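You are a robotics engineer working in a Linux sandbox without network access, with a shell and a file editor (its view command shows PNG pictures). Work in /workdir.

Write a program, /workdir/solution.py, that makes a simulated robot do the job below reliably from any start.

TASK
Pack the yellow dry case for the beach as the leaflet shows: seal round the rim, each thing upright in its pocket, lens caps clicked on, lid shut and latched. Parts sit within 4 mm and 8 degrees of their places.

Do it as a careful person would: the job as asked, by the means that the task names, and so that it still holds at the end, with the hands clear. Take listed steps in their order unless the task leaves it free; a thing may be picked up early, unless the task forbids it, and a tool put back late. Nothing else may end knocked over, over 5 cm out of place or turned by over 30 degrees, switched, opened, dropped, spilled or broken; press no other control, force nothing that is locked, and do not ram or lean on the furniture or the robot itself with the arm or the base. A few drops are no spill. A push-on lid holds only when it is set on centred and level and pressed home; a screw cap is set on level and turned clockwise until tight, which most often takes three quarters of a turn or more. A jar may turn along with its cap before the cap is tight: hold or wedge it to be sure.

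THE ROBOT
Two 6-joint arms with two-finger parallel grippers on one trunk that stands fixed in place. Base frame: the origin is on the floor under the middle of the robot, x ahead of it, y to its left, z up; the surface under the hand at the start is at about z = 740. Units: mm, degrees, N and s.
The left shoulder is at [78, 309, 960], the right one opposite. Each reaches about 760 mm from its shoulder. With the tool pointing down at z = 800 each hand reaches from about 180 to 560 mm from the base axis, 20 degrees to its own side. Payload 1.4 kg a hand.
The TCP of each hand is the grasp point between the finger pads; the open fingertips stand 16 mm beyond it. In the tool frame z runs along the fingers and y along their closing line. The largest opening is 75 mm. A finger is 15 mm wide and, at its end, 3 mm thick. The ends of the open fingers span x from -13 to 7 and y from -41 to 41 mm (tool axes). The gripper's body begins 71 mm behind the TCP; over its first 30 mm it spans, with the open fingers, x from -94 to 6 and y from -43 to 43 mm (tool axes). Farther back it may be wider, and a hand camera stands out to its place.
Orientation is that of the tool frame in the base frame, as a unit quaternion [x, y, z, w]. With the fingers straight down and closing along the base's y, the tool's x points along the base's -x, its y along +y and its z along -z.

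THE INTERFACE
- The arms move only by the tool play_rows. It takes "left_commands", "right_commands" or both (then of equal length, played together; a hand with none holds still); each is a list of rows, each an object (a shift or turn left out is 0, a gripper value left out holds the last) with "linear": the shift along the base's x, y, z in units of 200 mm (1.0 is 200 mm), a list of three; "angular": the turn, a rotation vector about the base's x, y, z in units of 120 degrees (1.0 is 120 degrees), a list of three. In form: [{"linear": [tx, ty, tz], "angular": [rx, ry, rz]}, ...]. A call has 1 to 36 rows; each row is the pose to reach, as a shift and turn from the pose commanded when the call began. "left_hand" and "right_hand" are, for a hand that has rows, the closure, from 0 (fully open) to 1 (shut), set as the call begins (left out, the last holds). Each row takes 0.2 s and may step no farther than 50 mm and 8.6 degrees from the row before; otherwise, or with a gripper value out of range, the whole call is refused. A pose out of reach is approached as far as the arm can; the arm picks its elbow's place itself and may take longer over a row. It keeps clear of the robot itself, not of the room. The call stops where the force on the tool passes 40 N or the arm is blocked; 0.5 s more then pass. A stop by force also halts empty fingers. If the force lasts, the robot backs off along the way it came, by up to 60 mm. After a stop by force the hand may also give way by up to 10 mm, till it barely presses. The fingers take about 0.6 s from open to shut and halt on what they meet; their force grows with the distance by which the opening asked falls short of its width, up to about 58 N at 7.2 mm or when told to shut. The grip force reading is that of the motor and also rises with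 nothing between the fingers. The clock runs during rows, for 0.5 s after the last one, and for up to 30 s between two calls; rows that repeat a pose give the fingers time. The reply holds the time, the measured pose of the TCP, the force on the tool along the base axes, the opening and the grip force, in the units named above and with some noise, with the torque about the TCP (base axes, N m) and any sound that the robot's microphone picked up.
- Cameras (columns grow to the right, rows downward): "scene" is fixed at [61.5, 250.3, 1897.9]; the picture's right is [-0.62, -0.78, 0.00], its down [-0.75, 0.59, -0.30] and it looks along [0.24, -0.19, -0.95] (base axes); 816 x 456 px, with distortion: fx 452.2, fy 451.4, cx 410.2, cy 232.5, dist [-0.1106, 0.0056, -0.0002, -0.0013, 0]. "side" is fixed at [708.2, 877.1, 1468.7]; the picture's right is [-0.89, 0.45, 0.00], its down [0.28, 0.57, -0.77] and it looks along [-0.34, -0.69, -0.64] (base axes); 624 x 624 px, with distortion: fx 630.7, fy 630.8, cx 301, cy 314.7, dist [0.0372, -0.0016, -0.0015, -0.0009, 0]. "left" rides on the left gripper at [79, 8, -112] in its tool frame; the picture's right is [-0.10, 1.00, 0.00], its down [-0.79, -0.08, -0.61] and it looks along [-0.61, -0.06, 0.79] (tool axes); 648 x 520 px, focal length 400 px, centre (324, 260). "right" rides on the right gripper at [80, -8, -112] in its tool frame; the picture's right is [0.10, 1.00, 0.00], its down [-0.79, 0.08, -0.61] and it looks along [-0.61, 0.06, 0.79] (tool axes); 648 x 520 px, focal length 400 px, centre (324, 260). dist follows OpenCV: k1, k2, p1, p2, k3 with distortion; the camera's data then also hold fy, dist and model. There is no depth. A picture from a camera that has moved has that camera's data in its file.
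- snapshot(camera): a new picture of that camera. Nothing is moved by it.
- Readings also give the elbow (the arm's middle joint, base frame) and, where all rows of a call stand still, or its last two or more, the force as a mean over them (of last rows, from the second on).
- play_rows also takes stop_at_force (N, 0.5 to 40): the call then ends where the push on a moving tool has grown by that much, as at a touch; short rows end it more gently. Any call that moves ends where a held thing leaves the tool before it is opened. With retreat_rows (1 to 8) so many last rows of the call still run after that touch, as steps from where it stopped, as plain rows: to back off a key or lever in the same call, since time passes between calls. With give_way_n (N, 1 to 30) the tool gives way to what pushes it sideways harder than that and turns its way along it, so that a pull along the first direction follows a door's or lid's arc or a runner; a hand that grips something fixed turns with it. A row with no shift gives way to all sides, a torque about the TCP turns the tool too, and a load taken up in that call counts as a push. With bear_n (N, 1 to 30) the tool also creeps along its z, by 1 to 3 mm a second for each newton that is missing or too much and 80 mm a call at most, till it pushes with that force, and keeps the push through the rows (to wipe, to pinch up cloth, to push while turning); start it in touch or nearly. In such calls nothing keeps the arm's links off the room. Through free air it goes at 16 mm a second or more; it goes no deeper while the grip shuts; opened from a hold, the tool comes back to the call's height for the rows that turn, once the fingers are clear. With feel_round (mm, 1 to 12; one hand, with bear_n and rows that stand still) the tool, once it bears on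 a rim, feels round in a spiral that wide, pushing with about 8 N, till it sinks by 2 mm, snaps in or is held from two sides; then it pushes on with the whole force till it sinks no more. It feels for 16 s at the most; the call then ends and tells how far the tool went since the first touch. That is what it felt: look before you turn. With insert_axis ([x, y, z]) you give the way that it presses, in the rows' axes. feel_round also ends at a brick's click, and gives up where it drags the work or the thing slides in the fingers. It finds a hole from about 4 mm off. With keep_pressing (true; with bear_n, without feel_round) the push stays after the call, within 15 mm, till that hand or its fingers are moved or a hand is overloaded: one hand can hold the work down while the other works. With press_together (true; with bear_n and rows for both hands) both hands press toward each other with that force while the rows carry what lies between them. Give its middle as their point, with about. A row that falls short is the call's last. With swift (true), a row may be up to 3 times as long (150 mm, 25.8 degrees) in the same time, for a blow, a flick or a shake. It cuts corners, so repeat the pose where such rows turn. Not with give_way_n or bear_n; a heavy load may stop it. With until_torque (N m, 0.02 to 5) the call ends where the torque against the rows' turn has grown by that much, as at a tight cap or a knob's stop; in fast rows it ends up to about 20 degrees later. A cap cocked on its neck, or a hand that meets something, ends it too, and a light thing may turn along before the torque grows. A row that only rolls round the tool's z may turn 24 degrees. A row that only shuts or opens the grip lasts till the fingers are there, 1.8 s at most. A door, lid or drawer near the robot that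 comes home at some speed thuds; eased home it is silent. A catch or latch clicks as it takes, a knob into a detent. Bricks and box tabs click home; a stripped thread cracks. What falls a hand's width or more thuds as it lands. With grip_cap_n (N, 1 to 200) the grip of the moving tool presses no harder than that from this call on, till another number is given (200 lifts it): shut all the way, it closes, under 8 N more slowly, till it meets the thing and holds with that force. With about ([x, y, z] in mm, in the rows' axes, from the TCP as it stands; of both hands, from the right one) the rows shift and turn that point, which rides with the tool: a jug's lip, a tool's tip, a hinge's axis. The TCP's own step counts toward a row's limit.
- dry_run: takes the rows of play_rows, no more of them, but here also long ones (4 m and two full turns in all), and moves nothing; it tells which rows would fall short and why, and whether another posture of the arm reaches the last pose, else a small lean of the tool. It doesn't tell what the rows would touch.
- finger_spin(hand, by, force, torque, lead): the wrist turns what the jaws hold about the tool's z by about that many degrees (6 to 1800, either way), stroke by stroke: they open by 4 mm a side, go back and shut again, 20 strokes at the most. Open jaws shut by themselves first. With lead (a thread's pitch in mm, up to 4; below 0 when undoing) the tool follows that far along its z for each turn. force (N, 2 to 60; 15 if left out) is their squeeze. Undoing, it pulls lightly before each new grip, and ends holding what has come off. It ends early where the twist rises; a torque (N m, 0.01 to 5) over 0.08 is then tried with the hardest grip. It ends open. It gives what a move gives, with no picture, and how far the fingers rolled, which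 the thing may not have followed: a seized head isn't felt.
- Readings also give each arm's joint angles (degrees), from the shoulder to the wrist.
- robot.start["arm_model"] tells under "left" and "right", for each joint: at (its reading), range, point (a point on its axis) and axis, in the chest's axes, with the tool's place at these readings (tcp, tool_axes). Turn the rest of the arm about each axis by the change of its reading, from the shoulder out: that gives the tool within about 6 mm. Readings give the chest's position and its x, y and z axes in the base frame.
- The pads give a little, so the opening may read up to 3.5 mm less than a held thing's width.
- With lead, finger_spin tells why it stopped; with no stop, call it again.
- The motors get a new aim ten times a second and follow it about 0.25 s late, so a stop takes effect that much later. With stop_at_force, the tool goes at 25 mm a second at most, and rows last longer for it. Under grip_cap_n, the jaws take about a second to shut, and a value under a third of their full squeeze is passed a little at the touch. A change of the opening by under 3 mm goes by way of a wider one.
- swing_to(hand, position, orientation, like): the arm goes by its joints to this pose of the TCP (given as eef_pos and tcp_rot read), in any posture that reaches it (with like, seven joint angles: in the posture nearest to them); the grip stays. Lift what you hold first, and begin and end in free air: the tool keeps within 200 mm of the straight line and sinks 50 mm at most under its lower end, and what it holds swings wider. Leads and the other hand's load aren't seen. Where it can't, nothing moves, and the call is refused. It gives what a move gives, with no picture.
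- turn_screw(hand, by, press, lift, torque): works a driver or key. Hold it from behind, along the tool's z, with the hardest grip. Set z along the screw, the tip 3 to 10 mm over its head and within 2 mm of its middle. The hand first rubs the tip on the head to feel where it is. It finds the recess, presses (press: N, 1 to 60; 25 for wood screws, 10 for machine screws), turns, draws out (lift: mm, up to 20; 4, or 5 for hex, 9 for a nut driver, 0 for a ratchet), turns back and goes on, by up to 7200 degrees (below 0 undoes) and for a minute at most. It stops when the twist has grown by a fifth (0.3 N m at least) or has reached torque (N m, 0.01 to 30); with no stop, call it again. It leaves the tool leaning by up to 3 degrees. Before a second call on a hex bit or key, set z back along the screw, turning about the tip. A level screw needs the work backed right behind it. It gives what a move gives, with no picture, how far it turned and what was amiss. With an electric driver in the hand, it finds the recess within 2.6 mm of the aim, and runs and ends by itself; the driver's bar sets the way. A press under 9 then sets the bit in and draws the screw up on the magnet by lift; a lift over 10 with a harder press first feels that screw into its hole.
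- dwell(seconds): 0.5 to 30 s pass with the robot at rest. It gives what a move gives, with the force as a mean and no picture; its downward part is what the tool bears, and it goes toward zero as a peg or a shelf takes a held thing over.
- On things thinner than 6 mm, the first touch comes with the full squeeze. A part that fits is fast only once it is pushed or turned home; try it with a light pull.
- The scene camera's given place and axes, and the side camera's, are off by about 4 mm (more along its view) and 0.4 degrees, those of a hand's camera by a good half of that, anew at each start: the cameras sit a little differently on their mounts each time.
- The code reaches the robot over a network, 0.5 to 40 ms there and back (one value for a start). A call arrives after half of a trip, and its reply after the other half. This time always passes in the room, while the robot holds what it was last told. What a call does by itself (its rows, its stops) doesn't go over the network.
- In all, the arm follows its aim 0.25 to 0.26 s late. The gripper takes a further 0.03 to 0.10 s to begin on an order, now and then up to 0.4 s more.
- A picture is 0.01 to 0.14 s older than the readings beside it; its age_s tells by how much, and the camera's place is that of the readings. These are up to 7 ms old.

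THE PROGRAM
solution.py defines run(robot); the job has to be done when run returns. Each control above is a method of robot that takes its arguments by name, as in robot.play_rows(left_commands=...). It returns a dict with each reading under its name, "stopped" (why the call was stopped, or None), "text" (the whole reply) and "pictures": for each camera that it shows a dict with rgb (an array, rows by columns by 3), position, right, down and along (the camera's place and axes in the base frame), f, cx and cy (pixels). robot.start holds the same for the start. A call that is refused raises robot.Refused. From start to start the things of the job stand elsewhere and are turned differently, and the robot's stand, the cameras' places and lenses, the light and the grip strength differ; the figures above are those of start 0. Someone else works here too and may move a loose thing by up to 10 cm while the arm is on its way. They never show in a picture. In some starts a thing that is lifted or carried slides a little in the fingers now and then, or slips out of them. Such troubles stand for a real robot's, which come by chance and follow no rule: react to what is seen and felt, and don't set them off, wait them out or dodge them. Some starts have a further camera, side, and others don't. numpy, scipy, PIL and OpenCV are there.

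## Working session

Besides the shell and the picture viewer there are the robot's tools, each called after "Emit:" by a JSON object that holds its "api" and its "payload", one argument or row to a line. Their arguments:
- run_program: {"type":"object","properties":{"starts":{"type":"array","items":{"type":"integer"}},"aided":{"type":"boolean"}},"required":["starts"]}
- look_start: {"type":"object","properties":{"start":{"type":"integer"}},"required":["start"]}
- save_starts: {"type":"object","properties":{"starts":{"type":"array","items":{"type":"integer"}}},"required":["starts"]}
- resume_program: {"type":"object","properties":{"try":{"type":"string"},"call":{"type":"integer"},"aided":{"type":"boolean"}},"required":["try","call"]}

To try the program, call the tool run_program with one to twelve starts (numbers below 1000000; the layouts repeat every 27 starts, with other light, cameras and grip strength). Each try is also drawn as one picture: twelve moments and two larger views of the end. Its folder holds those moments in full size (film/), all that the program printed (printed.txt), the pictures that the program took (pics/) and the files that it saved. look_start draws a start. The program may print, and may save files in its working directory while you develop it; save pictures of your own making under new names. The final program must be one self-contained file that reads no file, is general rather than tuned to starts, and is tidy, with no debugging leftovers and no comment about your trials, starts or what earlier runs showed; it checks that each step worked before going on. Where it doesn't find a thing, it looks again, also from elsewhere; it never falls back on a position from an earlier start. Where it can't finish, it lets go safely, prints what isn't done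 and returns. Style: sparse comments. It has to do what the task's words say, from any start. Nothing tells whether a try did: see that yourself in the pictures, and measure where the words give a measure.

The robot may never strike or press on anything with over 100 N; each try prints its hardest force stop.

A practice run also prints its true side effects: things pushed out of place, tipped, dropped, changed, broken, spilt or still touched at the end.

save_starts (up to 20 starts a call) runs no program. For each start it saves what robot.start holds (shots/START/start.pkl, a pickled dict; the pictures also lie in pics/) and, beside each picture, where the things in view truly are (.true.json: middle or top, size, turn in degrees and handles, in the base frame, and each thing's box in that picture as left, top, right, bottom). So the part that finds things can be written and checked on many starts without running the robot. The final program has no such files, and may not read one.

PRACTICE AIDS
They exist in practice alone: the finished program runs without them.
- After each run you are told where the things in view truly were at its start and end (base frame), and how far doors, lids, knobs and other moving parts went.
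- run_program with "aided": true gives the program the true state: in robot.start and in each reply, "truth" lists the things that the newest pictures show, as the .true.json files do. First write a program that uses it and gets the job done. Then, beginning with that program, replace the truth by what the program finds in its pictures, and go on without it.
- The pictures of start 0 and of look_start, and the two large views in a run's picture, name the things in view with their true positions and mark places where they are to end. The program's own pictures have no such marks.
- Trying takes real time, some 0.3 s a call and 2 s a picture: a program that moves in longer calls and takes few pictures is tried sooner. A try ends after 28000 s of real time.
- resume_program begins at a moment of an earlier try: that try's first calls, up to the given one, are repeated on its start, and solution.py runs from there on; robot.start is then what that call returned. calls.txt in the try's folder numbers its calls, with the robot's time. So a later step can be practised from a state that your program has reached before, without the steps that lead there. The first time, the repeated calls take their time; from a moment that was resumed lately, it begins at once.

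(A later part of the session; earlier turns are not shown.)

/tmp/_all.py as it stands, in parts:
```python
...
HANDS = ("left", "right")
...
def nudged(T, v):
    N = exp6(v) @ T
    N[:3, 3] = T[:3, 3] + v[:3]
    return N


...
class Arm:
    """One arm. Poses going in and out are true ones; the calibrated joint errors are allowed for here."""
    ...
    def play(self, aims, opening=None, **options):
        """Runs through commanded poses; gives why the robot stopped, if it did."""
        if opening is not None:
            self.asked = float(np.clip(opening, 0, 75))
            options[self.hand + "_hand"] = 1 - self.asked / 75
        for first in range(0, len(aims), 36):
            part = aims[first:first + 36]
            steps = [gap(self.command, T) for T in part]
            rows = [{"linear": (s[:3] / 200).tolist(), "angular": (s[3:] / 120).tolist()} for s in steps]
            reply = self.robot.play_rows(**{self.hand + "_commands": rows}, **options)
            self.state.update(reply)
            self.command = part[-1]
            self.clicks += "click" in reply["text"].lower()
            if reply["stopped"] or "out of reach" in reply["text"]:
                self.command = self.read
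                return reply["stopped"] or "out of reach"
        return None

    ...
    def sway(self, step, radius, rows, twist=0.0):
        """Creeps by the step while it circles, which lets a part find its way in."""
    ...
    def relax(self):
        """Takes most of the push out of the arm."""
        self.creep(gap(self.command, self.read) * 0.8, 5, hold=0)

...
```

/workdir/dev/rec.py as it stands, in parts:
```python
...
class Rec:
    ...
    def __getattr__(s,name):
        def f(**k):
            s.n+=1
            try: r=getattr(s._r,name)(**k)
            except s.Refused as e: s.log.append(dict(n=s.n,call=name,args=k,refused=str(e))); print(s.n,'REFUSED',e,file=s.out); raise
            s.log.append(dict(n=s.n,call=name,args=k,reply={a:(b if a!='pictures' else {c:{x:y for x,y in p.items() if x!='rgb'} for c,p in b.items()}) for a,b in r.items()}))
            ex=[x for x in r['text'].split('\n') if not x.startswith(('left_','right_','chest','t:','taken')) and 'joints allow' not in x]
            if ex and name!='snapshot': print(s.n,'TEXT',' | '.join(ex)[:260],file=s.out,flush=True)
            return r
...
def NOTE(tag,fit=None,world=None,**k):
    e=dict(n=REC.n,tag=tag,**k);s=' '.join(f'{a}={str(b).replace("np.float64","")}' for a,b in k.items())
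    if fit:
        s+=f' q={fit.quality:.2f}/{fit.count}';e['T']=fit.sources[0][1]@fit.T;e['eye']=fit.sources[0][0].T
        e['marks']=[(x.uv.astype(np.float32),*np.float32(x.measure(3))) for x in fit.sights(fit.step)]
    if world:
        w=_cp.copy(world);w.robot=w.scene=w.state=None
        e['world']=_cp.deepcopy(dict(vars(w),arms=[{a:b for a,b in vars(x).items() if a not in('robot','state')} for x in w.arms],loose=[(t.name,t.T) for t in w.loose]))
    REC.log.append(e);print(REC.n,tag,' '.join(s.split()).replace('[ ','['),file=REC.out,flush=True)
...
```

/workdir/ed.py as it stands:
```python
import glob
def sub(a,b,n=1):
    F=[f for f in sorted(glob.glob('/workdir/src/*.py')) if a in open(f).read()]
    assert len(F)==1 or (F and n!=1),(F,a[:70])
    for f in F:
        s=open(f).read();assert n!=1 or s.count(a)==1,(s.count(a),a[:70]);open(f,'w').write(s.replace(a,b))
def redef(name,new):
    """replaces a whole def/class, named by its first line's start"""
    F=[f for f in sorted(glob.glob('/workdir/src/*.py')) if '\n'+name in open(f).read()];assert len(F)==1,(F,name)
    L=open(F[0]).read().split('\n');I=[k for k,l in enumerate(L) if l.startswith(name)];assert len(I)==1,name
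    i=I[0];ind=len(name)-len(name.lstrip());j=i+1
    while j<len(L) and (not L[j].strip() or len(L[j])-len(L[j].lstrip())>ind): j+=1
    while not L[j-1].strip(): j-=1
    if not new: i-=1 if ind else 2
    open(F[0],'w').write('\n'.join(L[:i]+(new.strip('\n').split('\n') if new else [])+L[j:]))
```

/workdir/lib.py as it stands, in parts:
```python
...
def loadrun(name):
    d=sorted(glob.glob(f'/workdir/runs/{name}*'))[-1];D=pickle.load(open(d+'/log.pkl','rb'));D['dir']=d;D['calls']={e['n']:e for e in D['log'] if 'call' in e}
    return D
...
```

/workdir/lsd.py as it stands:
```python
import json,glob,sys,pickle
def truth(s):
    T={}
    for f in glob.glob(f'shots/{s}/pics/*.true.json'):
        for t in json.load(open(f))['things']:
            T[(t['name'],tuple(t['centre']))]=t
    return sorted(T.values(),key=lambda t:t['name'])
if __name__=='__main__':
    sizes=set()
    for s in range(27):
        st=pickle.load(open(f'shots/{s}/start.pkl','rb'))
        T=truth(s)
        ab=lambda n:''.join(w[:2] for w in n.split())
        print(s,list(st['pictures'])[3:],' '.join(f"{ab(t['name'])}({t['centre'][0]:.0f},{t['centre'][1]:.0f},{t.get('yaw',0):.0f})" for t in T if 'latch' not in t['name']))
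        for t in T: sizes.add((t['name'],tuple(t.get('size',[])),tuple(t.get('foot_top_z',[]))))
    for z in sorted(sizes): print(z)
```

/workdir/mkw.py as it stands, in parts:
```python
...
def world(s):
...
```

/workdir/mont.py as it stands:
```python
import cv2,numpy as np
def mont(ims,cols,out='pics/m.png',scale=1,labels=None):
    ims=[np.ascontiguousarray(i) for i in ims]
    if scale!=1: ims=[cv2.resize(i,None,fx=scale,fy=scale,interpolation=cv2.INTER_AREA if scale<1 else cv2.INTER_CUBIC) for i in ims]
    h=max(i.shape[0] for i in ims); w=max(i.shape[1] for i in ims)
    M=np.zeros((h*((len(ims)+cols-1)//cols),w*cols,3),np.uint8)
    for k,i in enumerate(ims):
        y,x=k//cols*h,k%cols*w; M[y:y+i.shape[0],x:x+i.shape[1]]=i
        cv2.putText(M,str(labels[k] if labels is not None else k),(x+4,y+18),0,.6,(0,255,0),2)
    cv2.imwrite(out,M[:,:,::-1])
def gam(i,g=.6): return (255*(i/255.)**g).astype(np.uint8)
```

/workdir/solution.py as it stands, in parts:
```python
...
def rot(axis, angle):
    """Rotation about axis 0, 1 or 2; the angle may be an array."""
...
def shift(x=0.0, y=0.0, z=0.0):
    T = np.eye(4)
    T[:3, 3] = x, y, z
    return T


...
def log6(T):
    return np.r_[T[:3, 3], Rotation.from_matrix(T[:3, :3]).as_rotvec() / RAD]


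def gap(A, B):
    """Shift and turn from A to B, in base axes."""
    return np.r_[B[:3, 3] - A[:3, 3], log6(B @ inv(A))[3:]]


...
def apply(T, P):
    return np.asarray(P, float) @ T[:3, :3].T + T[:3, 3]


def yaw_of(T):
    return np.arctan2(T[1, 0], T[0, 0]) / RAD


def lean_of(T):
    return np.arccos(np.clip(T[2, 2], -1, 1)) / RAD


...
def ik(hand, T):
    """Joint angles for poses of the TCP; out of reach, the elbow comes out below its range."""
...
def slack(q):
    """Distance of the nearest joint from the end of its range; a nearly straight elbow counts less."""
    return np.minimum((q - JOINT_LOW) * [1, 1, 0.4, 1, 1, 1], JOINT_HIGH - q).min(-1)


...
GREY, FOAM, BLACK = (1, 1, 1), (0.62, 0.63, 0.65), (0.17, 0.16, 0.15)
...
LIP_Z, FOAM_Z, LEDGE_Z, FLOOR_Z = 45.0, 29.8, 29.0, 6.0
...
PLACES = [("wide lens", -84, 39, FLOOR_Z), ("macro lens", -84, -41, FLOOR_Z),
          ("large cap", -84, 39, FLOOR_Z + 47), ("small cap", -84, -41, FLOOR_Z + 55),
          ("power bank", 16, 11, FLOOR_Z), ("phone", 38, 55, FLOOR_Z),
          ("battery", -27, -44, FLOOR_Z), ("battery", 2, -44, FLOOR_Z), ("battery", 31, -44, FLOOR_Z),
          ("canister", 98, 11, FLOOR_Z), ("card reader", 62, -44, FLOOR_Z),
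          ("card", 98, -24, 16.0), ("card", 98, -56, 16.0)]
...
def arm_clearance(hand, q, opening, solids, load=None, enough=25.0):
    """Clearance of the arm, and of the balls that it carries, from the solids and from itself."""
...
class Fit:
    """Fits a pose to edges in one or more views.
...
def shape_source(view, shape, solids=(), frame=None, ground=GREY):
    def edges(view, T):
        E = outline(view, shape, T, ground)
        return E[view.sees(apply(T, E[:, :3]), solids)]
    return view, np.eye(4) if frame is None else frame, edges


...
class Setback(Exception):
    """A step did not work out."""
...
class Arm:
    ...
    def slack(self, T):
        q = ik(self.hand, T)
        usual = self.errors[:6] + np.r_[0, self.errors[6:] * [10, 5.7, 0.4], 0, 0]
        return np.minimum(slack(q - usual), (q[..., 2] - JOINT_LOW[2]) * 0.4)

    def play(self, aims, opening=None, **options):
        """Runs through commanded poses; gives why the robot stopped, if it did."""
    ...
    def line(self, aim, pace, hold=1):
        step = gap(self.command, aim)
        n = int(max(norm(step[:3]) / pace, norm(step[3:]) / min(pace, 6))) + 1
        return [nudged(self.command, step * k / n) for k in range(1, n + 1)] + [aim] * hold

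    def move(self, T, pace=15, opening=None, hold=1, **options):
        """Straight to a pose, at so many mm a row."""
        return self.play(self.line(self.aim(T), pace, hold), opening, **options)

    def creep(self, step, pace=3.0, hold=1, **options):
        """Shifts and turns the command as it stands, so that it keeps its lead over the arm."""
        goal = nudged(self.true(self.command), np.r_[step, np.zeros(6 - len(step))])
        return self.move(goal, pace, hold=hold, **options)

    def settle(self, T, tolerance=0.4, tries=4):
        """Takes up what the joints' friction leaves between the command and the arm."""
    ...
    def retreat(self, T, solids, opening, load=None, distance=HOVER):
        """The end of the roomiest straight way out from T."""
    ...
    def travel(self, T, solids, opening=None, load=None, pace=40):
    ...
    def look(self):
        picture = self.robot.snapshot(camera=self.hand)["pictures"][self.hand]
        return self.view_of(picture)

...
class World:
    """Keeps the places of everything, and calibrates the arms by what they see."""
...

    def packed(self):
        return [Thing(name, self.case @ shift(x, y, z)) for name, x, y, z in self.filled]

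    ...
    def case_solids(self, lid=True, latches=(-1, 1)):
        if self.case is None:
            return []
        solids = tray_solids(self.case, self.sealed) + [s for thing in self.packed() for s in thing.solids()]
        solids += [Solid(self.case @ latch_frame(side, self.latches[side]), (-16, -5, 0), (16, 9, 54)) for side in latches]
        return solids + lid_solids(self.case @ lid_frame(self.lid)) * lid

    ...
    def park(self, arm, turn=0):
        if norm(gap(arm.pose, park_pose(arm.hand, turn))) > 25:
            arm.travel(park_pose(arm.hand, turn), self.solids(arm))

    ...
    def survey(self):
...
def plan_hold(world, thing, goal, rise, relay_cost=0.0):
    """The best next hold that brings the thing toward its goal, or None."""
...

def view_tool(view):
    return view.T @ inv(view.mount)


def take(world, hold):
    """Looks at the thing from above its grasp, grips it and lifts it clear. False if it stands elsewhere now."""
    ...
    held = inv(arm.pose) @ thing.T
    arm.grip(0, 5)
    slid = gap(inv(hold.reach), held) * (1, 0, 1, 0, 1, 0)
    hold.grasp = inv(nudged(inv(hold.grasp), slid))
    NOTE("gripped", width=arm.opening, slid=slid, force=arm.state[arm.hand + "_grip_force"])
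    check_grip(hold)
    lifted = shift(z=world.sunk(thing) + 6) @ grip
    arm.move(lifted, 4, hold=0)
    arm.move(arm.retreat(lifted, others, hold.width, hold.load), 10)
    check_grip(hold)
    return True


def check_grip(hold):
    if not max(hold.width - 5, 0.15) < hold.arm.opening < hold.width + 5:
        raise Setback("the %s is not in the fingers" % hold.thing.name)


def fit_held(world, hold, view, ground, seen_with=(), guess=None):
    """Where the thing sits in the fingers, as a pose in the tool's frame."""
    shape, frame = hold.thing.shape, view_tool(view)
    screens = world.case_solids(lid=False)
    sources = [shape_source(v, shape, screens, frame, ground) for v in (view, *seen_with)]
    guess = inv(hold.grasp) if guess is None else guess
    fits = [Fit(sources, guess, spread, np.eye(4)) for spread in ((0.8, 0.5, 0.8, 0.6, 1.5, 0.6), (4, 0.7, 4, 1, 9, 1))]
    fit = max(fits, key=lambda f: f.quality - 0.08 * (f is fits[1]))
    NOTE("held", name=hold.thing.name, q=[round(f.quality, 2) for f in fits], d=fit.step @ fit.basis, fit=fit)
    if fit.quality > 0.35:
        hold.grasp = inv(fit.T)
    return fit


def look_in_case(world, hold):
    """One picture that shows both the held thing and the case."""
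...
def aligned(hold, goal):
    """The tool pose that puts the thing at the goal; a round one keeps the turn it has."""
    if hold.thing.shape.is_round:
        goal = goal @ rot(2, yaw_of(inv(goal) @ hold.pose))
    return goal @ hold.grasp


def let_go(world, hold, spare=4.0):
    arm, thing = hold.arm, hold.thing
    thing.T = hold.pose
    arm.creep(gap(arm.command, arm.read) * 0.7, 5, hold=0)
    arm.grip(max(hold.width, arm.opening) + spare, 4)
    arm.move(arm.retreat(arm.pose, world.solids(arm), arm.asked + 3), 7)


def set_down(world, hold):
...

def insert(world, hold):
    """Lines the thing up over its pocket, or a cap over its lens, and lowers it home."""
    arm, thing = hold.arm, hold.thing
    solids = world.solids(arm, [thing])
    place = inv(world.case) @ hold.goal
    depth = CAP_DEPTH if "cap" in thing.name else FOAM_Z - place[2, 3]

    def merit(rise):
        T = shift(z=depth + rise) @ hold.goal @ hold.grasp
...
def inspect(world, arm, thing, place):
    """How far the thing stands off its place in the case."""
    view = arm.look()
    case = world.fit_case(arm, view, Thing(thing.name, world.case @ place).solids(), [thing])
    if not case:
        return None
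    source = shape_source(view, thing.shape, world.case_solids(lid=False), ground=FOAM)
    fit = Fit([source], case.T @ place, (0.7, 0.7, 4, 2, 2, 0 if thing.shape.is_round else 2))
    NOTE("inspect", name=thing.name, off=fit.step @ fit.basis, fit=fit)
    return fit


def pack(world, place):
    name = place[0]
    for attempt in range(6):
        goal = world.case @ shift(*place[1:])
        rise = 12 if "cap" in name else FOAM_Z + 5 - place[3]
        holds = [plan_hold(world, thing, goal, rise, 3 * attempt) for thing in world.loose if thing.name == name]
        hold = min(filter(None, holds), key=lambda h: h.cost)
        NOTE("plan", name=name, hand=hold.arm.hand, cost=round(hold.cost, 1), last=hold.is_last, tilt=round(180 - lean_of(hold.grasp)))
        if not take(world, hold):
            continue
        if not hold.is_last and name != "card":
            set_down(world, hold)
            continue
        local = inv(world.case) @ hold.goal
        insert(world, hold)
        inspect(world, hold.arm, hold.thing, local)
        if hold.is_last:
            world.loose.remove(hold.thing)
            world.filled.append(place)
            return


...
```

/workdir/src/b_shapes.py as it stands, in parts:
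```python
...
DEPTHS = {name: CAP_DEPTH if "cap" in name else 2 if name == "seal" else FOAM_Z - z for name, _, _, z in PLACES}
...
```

```bash
cd /workdir && python3 - <<'E'
from ed import *
sub('''    arm.move(arm.retreat(lifted, others, hold.width, hold.load), 10)
    check_grip(hold)
''','''    arm.move(arm.retreat(lifted, others, hold.width, hold.load, 35), 10)
    check_grip(hold)
    fit_held(world, hold, arm.look(), GREY, True)
''')
redef('def fit_held','''
def fit_held(world, hold, view, ground, is_fresh=False):
    """Finds how the thing sits between the pads; once that is known, only a slip changes it."""
    thing = hold.thing
    source = shape_source(view, thing.shape, world.case_solids(lid=False), view_tool(view), ground)
    if thing.name == "seal":
        spreads = (0.8, 0.2, 0.8, 1, 1, 0.5), (3, 0.3, 2, 6, 6, 1)
    else:
        spreads = np.multiply((0.7, 0, 0.7, 0, 1, 0), 1 if is_fresh else 0.05), (4, 0, 4, 0, 9, 0)
    fits = [Fit([source], inv(hold.grasp), spread, shift(z=10)) for spread in spreads]
    fit = max(fits, key=lambda f: f.quality - 0.1 * (f is fits[1]))
    NOTE("held", name=thing.name, q=[round(f.quality, 2) for f in fits], d=fit.step @ fit.basis, wide=fits[1].step @ fits[1].basis, fit=fit)
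    if fit.quality > 0.35:
        hold.grasp = inv(fit.T)
''')
sub("    arm.creep(gap(arm.command, arm.read) * 0.7, 5, hold=0)\n","    arm.relax()\n")
redef('def insert','''
def bring_over(world, hold, mouth):
    """Carries the thing to a little above the mouth, a pose in the case's frame."""
    arm = hold.arm
    solids = world.solids(arm, [hold.thing])

    def merit(rise):
        T = shift(z=rise) @ world.case @ mouth @ hold.grasp
        room = arm_clearance(arm.hand, ik(arm.hand, T), hold.width, solids, hold.load)[0]
        return min(room, 16) + 10 * min(arm.slack(T), 3)

    rise = max(range(8, 50, 4), key=merit)
    arm.travel(shift(z=rise) @ world.case @ mouth @ hold.grasp, solids, load=hold.load, pace=30)
    check_grip(hold)
    seen = look_in_case(world, hold) @ mouth
    arm.settle(aligned(hold, shift(z=rise) @ seen), 2, 1)
    arm.settle(aligned(hold, shift(z=6) @ seen), 1, 1)


def insert(world, hold):
    """Lines the thing up over its pocket, or a cap over its lens, and lowers it home."""
    arm, thing = hold.arm, hold.thing
    depth = DEPTHS[thing.name]
    place = inv(world.case) @ hold.goal @ shift(z=depth)
    bring_over(world, hold, place)

    def sunk():
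        return -(inv(mouth) @ hold.pose)[2, 3]

    for attempt, (along, across) in enumerate(PROBES):
        if attempt % 3 == 0:
            mouth = look_in_case(world, hold) @ place
        aside = shift(*apply(rot(2, yaw_of(arm.pose @ rot(2, 90))), (across, along, 0)))
        arm.settle(aside @ aligned(hold, shift(z=3) @ mouth), 0.3)
        NOTE("over", off=log6(inv(mouth) @ hold.pose), lead=gap(arm.read, arm.command))
        above = arm.command
        arm.sway((0, 0, -9.5), 1.6 if attempt else 1.0, 24)
        NOTE("down", off=log6(inv(mouth) @ hold.pose), lead=gap(arm.read, arm.command))
        check_grip(hold)
        if sunk() > 3:
            arm.sway((0, 0, -6), 0.8, 10)
            NOTE("more", off=log6(inv(mouth) @ hold.pose), lead=gap(arm.read, arm.command))
            if "cap" in thing.name:
                for k in range(5):
                    arm.creep((0, 0, -6), 2)
                    NOTE("press", off=log6(inv(mouth) @ hold.pose), lead=gap(arm.read, arm.command), f=arm.force)
                break
            if sunk() > 7:
                arm.sway((0, 0, sunk() - depth - 3), 0.6, 12)
                NOTE("home", off=log6(inv(mouth) @ hold.pose), lead=gap(arm.read, arm.command))
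                if sunk() > depth - 4:
                    break
        arm.play(arm.line(shift(z=3) @ above, 3))
    else:
        raise Setback("the %s does not go in" % thing.name)
    let_go(world, hold)


def lay_seal(world, hold):
    """Starts the seal over the rim, as deep as the inner finger allows, and lets it slide down."""
    arm = hold.arm
    place = inv(world.case) @ hold.goal @ shift(z=DEPTHS["seal"])
    bring_over(world, hold, place)
    for height in (4, 2.5):
        mouth = look_in_case(world, hold) @ place
        arm.settle(aligned(hold, shift(z=height) @ mouth), 0.25)
        NOTE("over", off=log6(inv(mouth) @ hold.pose), lead=gap(arm.read, arm.command))
    arm.sway((0, 0, -8), 1.5, 34, 0.6)
    NOTE("down", off=log6(inv(mouth) @ hold.pose), lead=gap(arm.read, arm.command))
    mouth = look_in_case(world, hold) @ place
    NOTE("seen", off=log6(inv(mouth) @ hold.pose))
    let_go(world, hold, 10)
''')
sub('''def view_tool(view):''','''# Offsets, along and across the pads, at which a thing is tried on its pocket.
PROBES = [(0, 0), (1.8, 0), (-1.8, 0), (0, 0), (0, 1.5), (0, -1.5), (3.2, 0), (-3.2, 0),
          (1.8, 1.5), (-1.8, -1.5), (1.8, -1.5), (-1.8, 1.5)]


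def view_tool(view):''')
redef('def pack','''
def pack(world, place):
    name = place[0]
    for attempt in range(6):
        goal = world.case @ shift(*place[1:3], LIP_Z - DEPTHS[name] if name == "seal" else place[3])
        holds = [plan_hold(world, thing, goal, DEPTHS[name] + 6, 3 * attempt) for thing in world.loose if thing.name == name]
        hold = min(filter(None, holds), key=lambda h: h.cost)
        NOTE("plan", name=name, hand=hold.arm.hand, cost=round(hold.cost, 1), last=hold.is_last, tilt=round(180 - lean_of(hold.grasp)))
        if not take(world, hold):
            continue
        if not hold.is_last and name != "card":
            set_down(world, hold)
            continue
        (lay_seal if name == "seal" else insert)(world, hold)
        inspect(world, hold.arm, hold.thing, shift(*place[1:]))
        if hold.is_last:
            world.loose.remove(hold.thing)
            world.filled.append(place)
            return
''')
sub("(0.7, 0.7, 4, 2, 2, 0 if","(0.7, 0.7, 5, 2, 2, 0 if")
E
cat > dev/e4.py <<'E'
def main(robot):
    w=World(robot);w.survey();NOTE('ck',world=w)
    for p in PLACES:
        pack(w,p);NOTE('ck',world=w)
    for a in w.arms: w.park(a)
    robot.snapshot(camera='scene');NOTE('ck',world=w)
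E
cat src/*.py dev/rec.py dev/e4.py > solution.py; python3 -c "import solution"
```

```text
(no output)
```

Emit:
{"api": "run_program", "payload": {
  "starts": [0,14],
  "aided": true
}}

```text
start 0: the program ran to its end; ended at 707 s after 397 calls; force stops 2, the hardest at 42 N; side effects: dc cell1 is still touched; picture: runs/011_start0/film.png
truly, at the start (base frame, mm): dry case middle [398.0, 46.0, 766.0], turned -91.0 degrees; wide lens middle [245.0, 548.0, 767.0], turned 92.0 degrees; macro lens middle [226.0, 334.0, 771.0], turned 72.0 degrees; spare phone middle [454.0, -234.0, 779.0], turned -86.0 degrees; camera card middle [402.0, -197.0, 762.0], turned -86.0 degrees; camera card middle [408.0, -277.0, 762.0], turned -86.0 degrees; orange power bank middle [305.0, -352.0, 769.0], turned -176.0 degrees; spare battery middle [236.0, -144.0, 766.0], turned -131.0 degrees; spare battery middle [314.0, -295.0, 766.0], turned -33.0 degrees; spare battery middle [235.0, -210.0, 766.0], turned -91.0 degrees; pocket card reader middle [337.0, -180.0, 763.0], turned -18.0 degrees; silica gel canister middle [253.0, -292.0, 763.0], turned 80.0 degrees; case seal middle [451.0, 449.0, 746.0], turned -96.0 degrees; large lens cap middle [207.0, 452.0, 746.0], turned -17.0 degrees; small lens cap middle [212.0, 246.0, 746.0], turned 169.0 degrees; right dry case latch middle [271.0, -19.0, 769.0], turned to 65.0 degrees (shut 0.0, open 65.0)
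truly, at the end (base frame, mm): dry case middle [398.0, 46.0, 766.0], turned -91.0 degrees; wide lens middle [439.0, 130.0, 779.0], turned 15.0 degrees; macro lens middle [359.0, 131.0, 783.0], turned -61.0 degrees; spare phone middle [453.0, 6.0, 785.0], turned -92.0 degrees; camera card middle [402.0, -197.0, 762.0], turned -86.0 degrees; camera card middle [408.0, -277.0, 762.0], turned -86.0 degrees; orange power bank middle [409.0, 30.0, 781.0], turned -91.0 degrees; spare battery middle [353.0, 45.0, 778.0], turned -91.0 degrees; spare battery middle [350.0, 16.0, 800.0], turned -91.0 degrees; spare battery middle [355.0, 74.0, 778.0], turned -91.0 degrees; pocket card reader middle [337.0, -180.0, 763.0], turned -18.0 degrees; silica gel canister middle [253.0, -292.0, 763.0], turned 80.0 degrees; case seal middle [397.0, 46.0, 782.0], turned -91.0 degrees; large lens cap middle [439.0, 130.0, 806.0], turned -92.0 degrees; small lens cap middle [359.0, 131.0, 814.0], turned -143.0 degrees; right dry case latch middle [271.0, -19.0, 769.0], turned to 65.0 degrees (shut 0.0, open 65.0)
truly, parts that move: right dry case latch turns from 0 (shut) to 65 (open) degrees: 65 at the start, 65 to 65 on the way, 65 at the end; left dry case latch turns from 0 (shut) to 65 (open) degrees: 65 at the start, 65 to 65 on the way, 65 at the end; dry case lid turns from 0 (shut) to 122 (open) degrees: 122 at the start, 122 to 122 on the way, 122 at the end
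Traceback (most recent call last):
  File "solution.py", line 1767, in run
    try: globals().get('main',_run)(REC)
         ~~~~~~~~~~~~~~~~~~~~~~~~~~^^^^^
  File "solution.py", line 1773, in main
    pack(w,p);NOTE('ck',world=w)
    ~~~~^^^^^
  File "solution.py", line 1721, in pack
    (lay_seal if name == "seal" else insert)(world, hold)
    ~~~~~~~~~~~~~~~~~~~~~~~~~~~~~~~~~~~~~~~~^^^^^^^^^^^^^
  File "solution.py", line 1677, in insert
    raise Setback("the %s does not go in" % thing.name)
<run_path>.Setback: the battery does not go in

start 14: the program ran to its end; ended at 748 s after 425 calls; force stops 2, the hardest at 41 N; side effects: none; picture: runs/011_start14/film.png
truly, at the start (base frame, mm): dry case middle [390.0, 49.0, 766.0], turned -91.0 degrees; wide lens middle [363.0, 601.0, 767.0], turned 63.0 degrees; macro lens middle [197.0, 82.0, 771.0], turned 81.0 degrees; spare phone middle [434.0, -258.0, 779.0], turned -85.0 degrees; camera card middle [381.0, -223.0, 762.0], turned -85.0 degrees; camera card middle [388.0, -303.0, 762.0], turned -85.0 degrees; orange power bank middle [278.0, -167.0, 769.0], turned -11.0 degrees; spare battery middle [273.0, -358.0, 766.0], turned 20.0 degrees; spare battery middle [214.0, -94.0, 766.0], turned 39.0 degrees; spare battery middle [389.0, -410.0, 766.0], turned -138.0 degrees; pocket card reader middle [209.0, -429.0, 763.0], turned 12.0 degrees; silica gel canister middle [507.0, -307.0, 763.0], turned -92.0 degrees; case seal middle [543.0, 430.0, 746.0], turned 174.0 degrees; large lens cap middle [385.0, 267.0, 746.0], turned 119.0 degrees; small lens cap middle [242.0, 352.0, 746.0], turned -35.0 degrees; left dry case latch middle [265.0, 118.0, 769.0], turned to 65.0 degrees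 (shut 0.0, open 65.0)
truly, at the end (base frame, mm): dry case middle [390.0, 49.0, 766.0], turned -91.0 degrees; wide lens middle [430.0, 133.0, 779.0], turned 3.0 degrees; macro lens middle [349.0, 134.0, 783.0], turned -9.0 degrees; spare phone middle [445.0, 10.0, 785.0], turned -90.0 degrees; camera card middle [365.0, -50.0, 779.0], turned -91.0 degrees; camera card middle [333.0, -49.0, 779.0], turned -91.0 degrees; orange power bank middle [401.0, 33.0, 781.0], turned 90.0 degrees; spare battery middle [347.0, 19.0, 778.0], turned 89.0 degrees; spare battery middle [346.0, 76.0, 778.0], turned 89.0 degrees; spare battery middle [345.0, 47.0, 778.0], turned -91.0 degrees; pocket card reader middle [346.0, -13.0, 775.0], turned 89.0 degrees; silica gel canister middle [401.0, -48.0, 775.0], turned -32.0 degrees; case seal middle [390.0, 49.0, 782.0], turned 90.0 degrees; large lens cap middle [430.0, 133.0, 806.0], turned 43.0 degrees; small lens cap middle [349.0, 134.0, 814.0], turned -64.0 degrees; left dry case latch middle [265.0, 118.0, 769.0], turned to 65.0 degrees (shut 0.0, open 65.0)
truly, parts that move: left dry case latch turns from 0 (shut) to 65 (open) degrees: 65 at the start, 65 to 65 on the way, 65 at the end; right dry case latch turns from 0 (shut) to 65 (open) degrees: 65 at the start, 65 to 65 on the way, 65 at the end; dry case lid turns from 0 (shut) to 122 (open) degrees: 122 at the start, 122 to 122 on the way, 122 at the end
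```

```bash
cd /workdir; grep -v "spot\|at grip\|gripped\| case d" runs/011_start14/o.txt | cut -c1-170 | sed 's/lead=\[\([^ ]* [^ ]* [^ ]*\) [^]]*\]/L=\1/; s/q=\[.*)\] //' | awk '/plan name=seal/,/plan name=power/' ; echo ======; grep -v "spot" runs/011_start0/o.txt | cut -c1-170 | tac | awk '{print} /plan name/{exit}' | tac | head -34
```

```text
61 plan name=seal hand=left cost=0.9 last=True tilt=5
71 held name=seal d=[1.9 0.1 1. -0.1 -0.6 0.2] wide=[1.9 0. 1.2 -0.1 -0.6 0.2] q=0.89/196
73 held name=seal d=[-0. -0.1 0.5 -0.5 -0.4 -0.2] wide=[-0. -0.1 0.5 -0.4 -0.3 -0.2] q=0.88/198
76 held name=seal d=[-0. -0. 0. -0.1 -0. -0.1] wide=[-0. -0. 0. -0.2 -0. -0.1] q=0.89/198
80 over off=[-0.1 1.5 4.5 0.1 -0. 0.2] L=-0.6 -1.8 0.8
81 held name=seal d=[-0. 0. -0. -0.1 0.2 -0. ] wide=[-0. 0. -0.1 -0.1 0.2 -0. ] q=0.89/199
85 over off=[0.2 -0.3 2.1 0.2 0.1 -0.1] L=-0.1 -1.2 0.4
86 down off=[0.3 0.1 -4.8 -0. 0.1 -0. ] L=-0.3 -1. -0.9
87 held name=seal d=[0. -0. 0.1 0.9 -0.8 0.1] wide=[0. -0. 0.2 0.8 -1. 0.1] q=0.88/174
87 seen off=[0.7 -0.1 -2.4 0.8 -0.8 -0. ]
91 inspect name=seal off=[-0.1 0.2 0.7 0.3 -0.1 0.1] q=0.95/83
91 ck 
91 plan name=wide lens hand=left cost=0.3 last=True tilt=0
100 held name=wide lens d=[1.3 0. 0.1 0. 0.2 0. ] wide=[1.3 0. 0.1 0. 0.2 0. ] q=0.85/294
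102 held name=wide lens d=[0. 0. 0. 0. 0. 0.] wide=[-0. 0. 0. 0. 0. 0.] q=0.81/294
104 held name=wide lens d=[0. 0. 0. 0. 0. 0.] wide=[-0. 0. 0. 0. 0.1 0. ] q=0.78/294
108 over off=[-1.1 0.9 3.5 -0. 0.1 0.5] L=-0.7 1.2 0.7
109 down off=[-0.7 0.2 -5.7 -0.3 -0.2 0.8] L=-0.4 1.6 0.4
110 more off=[0. -0.4 -11.7 -0.3 -0.1 0.6] L=-0.3 2.5 0.4
111 home off=[-0.8 0.4 -24. -0.2 -0.2 0.8] L=-0.5 1.4 -2.6
115 inspect name=wide lens off=[-0.5 -0.3 -0.1 -0.1 0.2 0. ] q=0.83/188
115 ck 
115 plan name=macro lens hand=left cost=0.0 last=True tilt=0
124 held name=macro lens d=[-0.2 0. -0.5 0. 0. 0. ] wide=[1.9 0. -3.3 0. -16.2 0. ] q=0.44/100
126 held name=macro lens d=[-0. 0. -0. 0. 0. 0.] wide=[0.1 0. -0.2 0. 1.3 0. ] q=0.43/100
129 held name=macro lens d=[-0. 0. -0. 0. 0. 0.] wide=[1.5 0. -1.3 0. 4.5 0. ] q=0.40/100
133 over off=[-0. 0.6 2.9 0.2 -0.1 -0.2] L=-0.6 1. 0.5
134 down off=[0.8 0.1 -5.9 0.1 -0.4 0.2] L=-0.3 1.7 -0.3
135 more off=[1.1 0.3 -12.3 0.1 -0.4 0.2] L=-0.4 2. 0.1
136 home off=[1.4 -0.2 -25.8 -0. -0.2 -0. ] L=-0.1 2.4 -1.1
140 inspect name=macro lens off=[-0.1 -0. 0.4 -0.3 -0.8 0. ] q=0.62/57
140 ck 
140 plan name=large cap hand=left cost=0.8 last=True tilt=5
148 held name=large cap d=[-0.1 0. -0.1 0. -0.2 0. ] wide=[-0.1 0. -0.1 0. -0.2 0. ] q=0.96/268
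150 held name=large cap d=[0. 0. 0. 0. 0. 0.] wide=[-0.1 0. 0.1 0. 0. 0. ] q=0.88/268
153 held name=large cap d=[0. 0. 0. 0. 0. 0.] wide=[0. 0. -0. 0. 0.1 0. ] q=0.95/268
157 over off=[0.7 0.2 3. 0.2 -0.1 0.2] L=-0.8 0.9 -0.8
158 down off=[-0.9 0.2 -3.7 0.3 0.1 0.2] L=-0. -0.5 -3.7
159 TEXT heard: snap
159 more off=[-1.1 0.4 -7.3 0.1 0.4 0.2] L=-0.1 -0.7 -6.1
160 press off=[-1.2 -0. -8.5 0.3 0.5 0.2] L=0.2 -0.5 -10.9 f=[4. -2.6 18.2]
161 press off=[-2.3 -0.3 -9.8 0.3 0.7 0.2] L=1. -1.2 -15.6 f=[2.2 -1.3 24.6]
162 press off=[-4.3 -1.2 -12.3 0.1 1.1 0.1] L=2.6 -2.4 -19. f=[2.5 -3.6 29.7]
163 press off=[-5.4 -2. -15.8 0.1 1.5 -0.1] L=3.9 -2.9 -21.5 f=[4.9 -4.4 33. ]
164 TEXT stops so far: 1, the hardest at 41 N | stopped in row 5 (left hand): the force on the tool passed its limit at 41 N (the readings are from after the stop); the c
164 press off=[-2.9 -0.1 -8.2 0.8 1. -0.2] L=0. 0. 0. f=[1.9 -2.4 15.9]
165 TEXT stops so far: 1, the hardest at 41 N
166 TEXT stops so far: 1, the hardest at 41 N
167 TEXT stops so far: 1, the hardest at 41 N
168 inspect name=large cap off=[-0.6 -0. 0.8 -0.5 -0.1 0. ] q=0.94/203
168 ck 
168 plan name=small cap hand=left cost=0.8 last=True tilt=5
169 TEXT stops so far: 1, the hardest at 41 N
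171 TEXT stops so far: 1, the hardest at 41 N
172 TEXT stops so far: 1, the hardest at 41 N
173 TEXT stops so far: 1, the hardest at 41 N
174 TEXT stops so far: 1, the hardest at 41 N
175 TEXT stops so far: 1, the hardest at 41 N
176 TEXT stops so far: 1, the hardest at 41 N
177 held name=small cap d=[-1. 0. 0.3 0. 0.1 0. ] wide=[-1.1 0. 0.5 0. -0.1 0. ] q=0.93/220
178 TEXT stops so far: 1, the hardest at 41 N
179 held name=small cap d=[-0. 0. 0. 0. 0. 0.] wide=[-0.4 0. 0.5 0. -0.4 0. ] q=0.81/220
180 TEXT stops so far: 1, the hardest at 41 N
181 TEXT stops so far: 1, the hardest at 41 N
182 held name=small cap d=[-0. 0. 0. 0. 0. 0.] wide=[-0.5 0. 0.7 0. -0.6 0. ] q=0.79/220
183 TEXT stops so far: 1, the hardest at 41 N
183 over off=[-0.3 0.3 2.7 -0. 0.3 0. ] L=3.4 -2. 8.
184 TEXT stops so far: 1, the hardest at 41 N
184 down off=[-0.8 0.2 -5.5 0.2 0.4 0. ] L=3.8 -2. 6.7
185 TEXT heard: snap | stops so far: 1, the hardest at 41 N
185 more off=[-0.4 0.5 -7.9 0.2 0.3 0.2] L=3.4 -2.1 3.1
186 TEXT stops so far: 1, the hardest at 41 N
186 press off=[-1.4 0.7 -9. 0.2 0.5 0.2] L=4. -2.7 -1.8 f=[1.3 -0.9 23.2]
187 TEXT stops so far: 1, the hardest at 41 N
187 press off=[-4. 0.5 -11.2 0.2 1.2 0.1] L=6.2 -3.8 -5.6 f=[4.5 -1.4 29.1]
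188 TEXT stops so far: 1, the hardest at 41 N
188 press off=[-5.3 0.1 -14.1 0.2 1.6 0. ] L=7.5 -4. -8.7 f=[2. -1.5 35.7]
189 TEXT stops so far: 2, the hardest at 41 N | stopped in row 3 (left hand): the force on the tool passed its limit at 40 N (the readings are from after the stop); the c
189 press off=[-2.3 0.2 -7.7 0.1 0.9 0. ] L=0. 0. 0. f=[0.5 0.2 15. ]
190 TEXT stops so far: 2, the hardest at 41 N
190 press off=[-4.1 0.6 -9.9 0.2 1.2 0.1] L=1.3 -1.2 -3.8 f=[2.5 -1.9 23.6]
191 TEXT stops so far: 2, the hardest at 41 N
192 TEXT stops so far: 2, the hardest at 41 N
193 TEXT stops so far: 2, the hardest at 41 N
194 inspect name=small cap off=[-0.7 -0.9 0.8 0.3 -0.1 0. ] q=0.95/166
194 ck 
194 plan name=power bank hand=right cost=0.1 last=True tilt=5
======
315 plan name=battery hand=right cost=0.6 last=True tilt=0
316 TEXT stops so far: 2, the hardest at 42 N
318 TEXT stops so far: 2, the hardest at 42 N
319 TEXT stops so far: 2, the hardest at 42 N
320 TEXT stops so far: 2, the hardest at 42 N
321 TEXT stops so far: 2, the hardest at 42 N
321 at grip miss=[-0.6 -0. -0.3 -0.1 0. -0.1]
322 TEXT stops so far: 2, the hardest at 42 N
322 gripped width=17.3 slid=[0.4 0. 0.3 0. 0.1 0. ] force=58.1
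323 TEXT stops so far: 2, the hardest at 42 N
324 TEXT stops so far: 2, the hardest at 42 N
325 held name=battery q=[(0.79), (0.79)] d=[-0. 0. -0. 0. 0.3 0. ] wide=[-0.1 0. 0. 0. 0.3 0. ] q=0.79/79
326 TEXT stops so far: 2, the hardest at 42 N
327 case d=[0.9 -0.8 -0.7 -0.2 -0.1 -0.1] q=0.96/249
327 held name=battery q=[(0.43), (0.54)] d=[-1.1 0. -6.6 0. -11.3 0. ] wide=[-1.1 0. -6.6 0. -11.3 0. ] q=0.54/75
328 TEXT stops so far: 2, the hardest at 42 N
329 TEXT stops so far: 2, the hardest at 42 N
330 case d=[0.2 -2.1 0.2 -0.3 0.1 -0. ] q=0.94/199
330 held name=battery q=[(0.42), (0.25)] d=[-0. 0. -0. 0. 0. 0.] wide=[1.1 0. 6.3 0. 16.3 0. ] q=0.42/75
331 TEXT stops so far: 2, the hardest at 42 N
332 TEXT stops so far: 2, the hardest at 42 N
333 TEXT stops so far: 2, the hardest at 42 N
334 TEXT stops so far: 2, the hardest at 42 N
334 over off=[-0.5 -0.3 3.6 -0.1 0.3 -0.2] lead=[-0.9 -1.3 -3.9 -0. -0.3 0.2]
335 TEXT stops so far: 2, the hardest at 42 N
335 down off=[-0.5 -1.4 1.7 -0.3 0.7 -0.4] lead=[0.1 -0.9 -11.5 -0.5 -0.5 0.5]
336 TEXT stops so far: 2, the hardest at 42 N
337 TEXT stops so far: 2, the hardest at 42 N
338 TEXT stops so far: 2, the hardest at 42 N
339 TEXT stops so far: 2, the hardest at 42 N
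340 TEXT stops so far: 2, the hardest at 42 N
340 over off=[0. -1.7 3.3 0.2 0.1 0.1] lead=[-2.4 -1.9 -4.2 -0.3 0.5 0.2]
341 TEXT stops so far: 2, the hardest at 42 N
341 down off=[-0.1 -3. 1.8 -0.3 0.4 -0.1] lead=[-1.3 -1.8 -12.1 -0.6 -0. 0.4]
```

View /workdir/runs/011_start14/film.png

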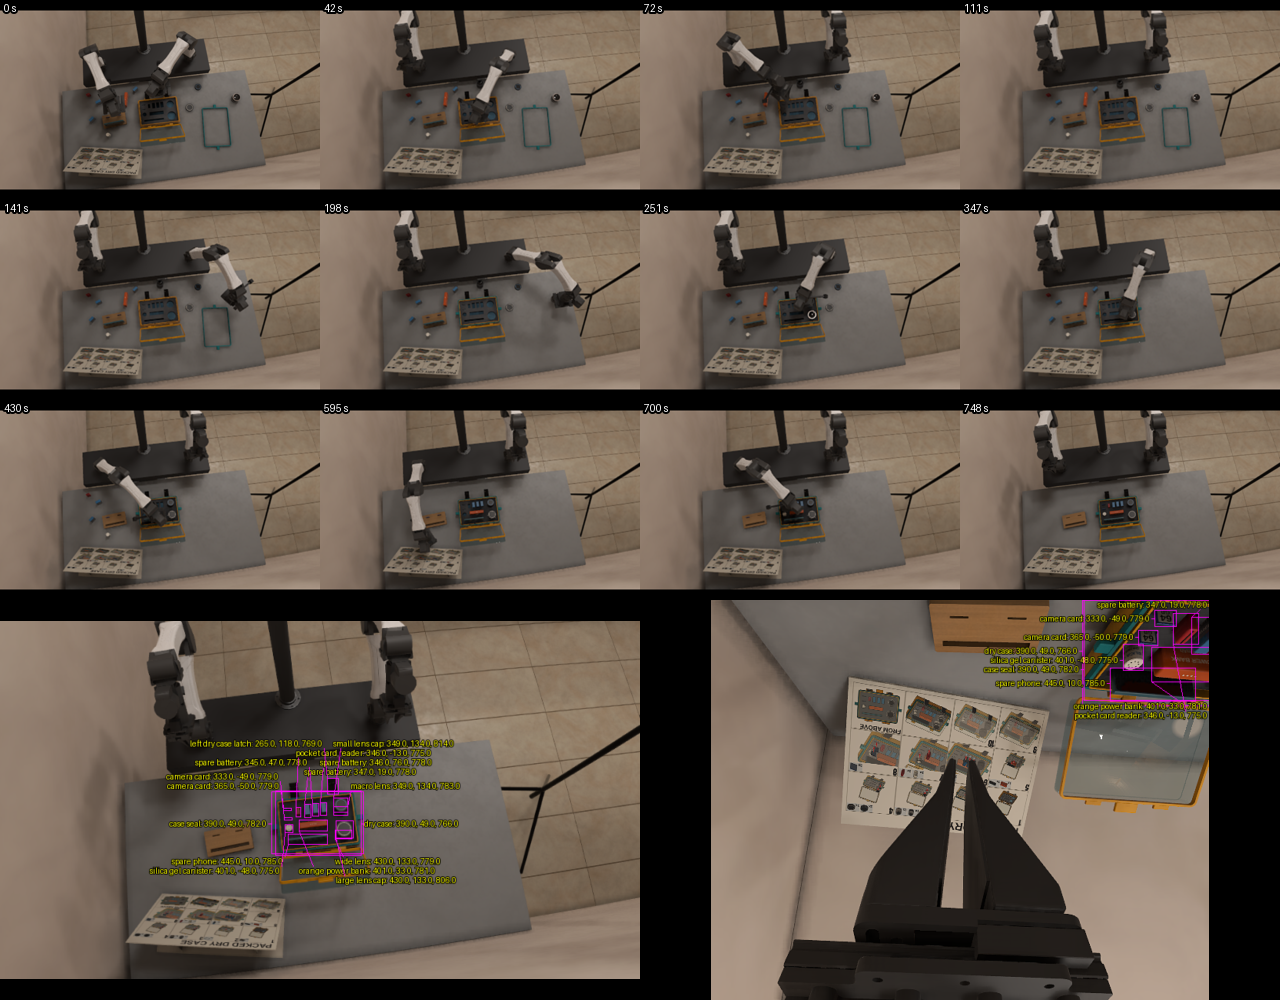

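```bash
cd /workdir && python3 - <<'E'
from lib import *
D=loadrun('011_start14');print([x for x in D['calls'][164]['reply']['text'].split('\n') if 'stopped' in x], [k for k in D['calls'][159]['reply'] if not k.startswith(('left','right'))])
for name in('011_start14','011_start0'):
    D=loadrun(name)
    print([(e['n'],e['name'],e['q']) for e in D['log'] if e.get('tag')=='held' and (e['q'][0]<.62 or e['q'][1]>e['q'][0]+.05)].__repr__().replace('np.float64',''))
    nm=None
    for e in D['log']:
        if e.get('tag')=='plan': print('|',e['name'],end=' ')
        if e.get('tag')=='down': print(round(e['off'][2],1),end=' ')
    print()
# free-air lead after long moves
D=loadrun('011_start14');G=[]
for h in HANDS:
    a=Arm(None,h,dict(D['start']));C=a.read
    for n,e in D['calls'].items():
        R=e['args'].get(h+'_commands')
        if R:
            C=nudged(C,np.r_[np.array(R[-1]['linear'])*200,np.array(R[-1]['angular'])*120]);a.state.update(e['reply'])
            if e['reply']['stopped']: break
            if norm(R[-1]['linear'])>.25 and len(R)<36: G.append(gap(a.read,C))
G=np.array(G);print(len(G),G.mean(0),G.std(0),abs(G).max(0))
E
sed -i "s/'t:','taken'))/'t:','taken','stops so far'))/" dev/rec.py
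python3 mk.py 011_start0 held 325 327 330; grep "spot\|ck" runs/011_start0/o.txt | awk '{print} /ck/{exit}' | awk '{printf "%s %s %s %s %s; ", $1,$3,$4,$5,$6}' | sed 's/name=//g;s/radius=/r/g;s/merit=//g' | cut -c1-2500
```

```text
['stopped in row 5 (left hand): the force on the tool passed its limit at 41 N (the readings are from after the stop); the commanded pose is now the measured one'] ['stopped', 'text', 't', 'chest position', 'chest axes', 'heard', 'truth', 'pictures']
[(124, 'macro lens', [(0.44), (0.5)]), (126, 'macro lens', [(0.43), (0.46)]), (129, 'macro lens', [(0.4), (0.44)]), (230, 'phone', [(0.41), (0.44)]), (232, 'phone', [(0.42), (0.5)]), (234, 'phone', [(0.45), (0.53)]), (261, 'battery', [(0.47), (0.35)]), (264, 'battery', [(0.53), (0.49)]), (285, 'battery', [(0.52), (0.55)]), (288, 'battery', [(0.63), (0.7)]), (309, 'battery', [(0.55), (0.5)]), (333, 'canister', [(0.54), (0.64)]), (335, 'canister', [(0.28), (0.61)]), (338, 'canister', [(0.61), (0.8)]), (387, 'card', [(0.56), (0.68)]), (408, 'card', [(0.47), (0.76)]), (412, 'card', [(0.64), (0.72)])]
| seal -4.8 | wide lens -5.7 | macro lens -5.9 | large cap -3.7 | small cap -5.5 | power bank -6.0 | phone -1.3 -6.2 | battery -5.6 | battery -6.3 | battery -5.9 | canister -6.3 | card reader -4.8 | card -4.2 | card -7.3 
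[(148, 'macro lens', [(0.44), (0.46)]), (151, 'macro lens', [(0.33), (0.48)]), (228, 'power bank', [(0.71), (0.77)]), (231, 'power bank', [(0.72), (0.79)]), (251, 'phone', [(0.41), (0.42)]), (253, 'phone', [(0.44), (0.48)]), (255, 'phone', [(0.45), (0.49)]), (278, 'battery', [(0.51), (0.49)]), (280, 'battery', [(0.53), (0.58)]), (302, 'battery', [(0.41), (0.34)]), (304, 'battery', [(0.56), (0.58)]), (327, 'battery', [(0.43), (0.54)]), (330, 'battery', [(0.42), (0.25)]), (349, 'battery', [(0.42), (0.5)]), (368, 'battery', [(0.4), (0.42)]), (385, 'battery', [(0.39), (0.39)])]
| seal -1.5 | wide lens -4.4 | macro lens -5.6 | large cap -4.9 | small cap -5.5 | power bank -6.2 | phone -6.0 | battery -5.1 | battery -7.8 | battery 1.7 1.8 1.0 1.6 1.6 1.4 2.0 1.2 1.8 2.2 1.7 1.8 
69 [-0.63  0.34  0.21  0.05  0.01  0.03] [1.03 0.84 0.89 0.17 0.17 0.23] [3.17 2.71 2.16 0.46 0.43 0.53]
27 stand r25 1.64 q=0.76/332; 27 battery r25 1.58 q=0.72/70; 27 battery r25 1.57 q=0.71/74; 27 battery r25 1.42 q=0.61/92; 29 large cap r25 0; 31 power bank r25 1.9; 31 battery r0 1.57 q=0.75/50; 33 card reader r25 1.89; 33 battery r0 1.5 q=0.64/59; 35 canister r25 0.68 q=0.00/14; 35 battery r0 1.56 q=0.77/89; 38 small cap r25 1.63; 40 macro lens r25 1.75; 40 small cap r0 1.64; 42 seal r25 1.66 q=0.95/340; 42 macro lens r0 1.48; 42 small cap r0 1.59; 44 wide lens r25 1.06; 44 macro lens r0 1.3; 47 large cap r125 0.46; 49 large cap r125 0.56; 55 large cap r90 1.03; 58 large cap r90 0.74; 61 large cap r130 1.8; 61 macro lens r0 1.52; 64 canister r125 0.75 q=0.04/17; 66 canister r125 0.83 q=0.19/36; 72 canister r90 0.68 q=0.02/39; 75 canister r90 0.77 q=0.07/40; 78 canister r90 1.38 q=0.65/50; 78 power bank r0 1.87; 78 card reader r0 1.88; 78 battery r0 1.68 q=0.82/93; 78 battery r0 1.77 q=0.84/96; 78 battery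 r0 1.71 q=0.87/72; 81 wide lens r125 1.01; 83 wide lens r125 1.59; 83 macro lens r0 1.72; 83 large cap r0 1.86; 83    ; 
```

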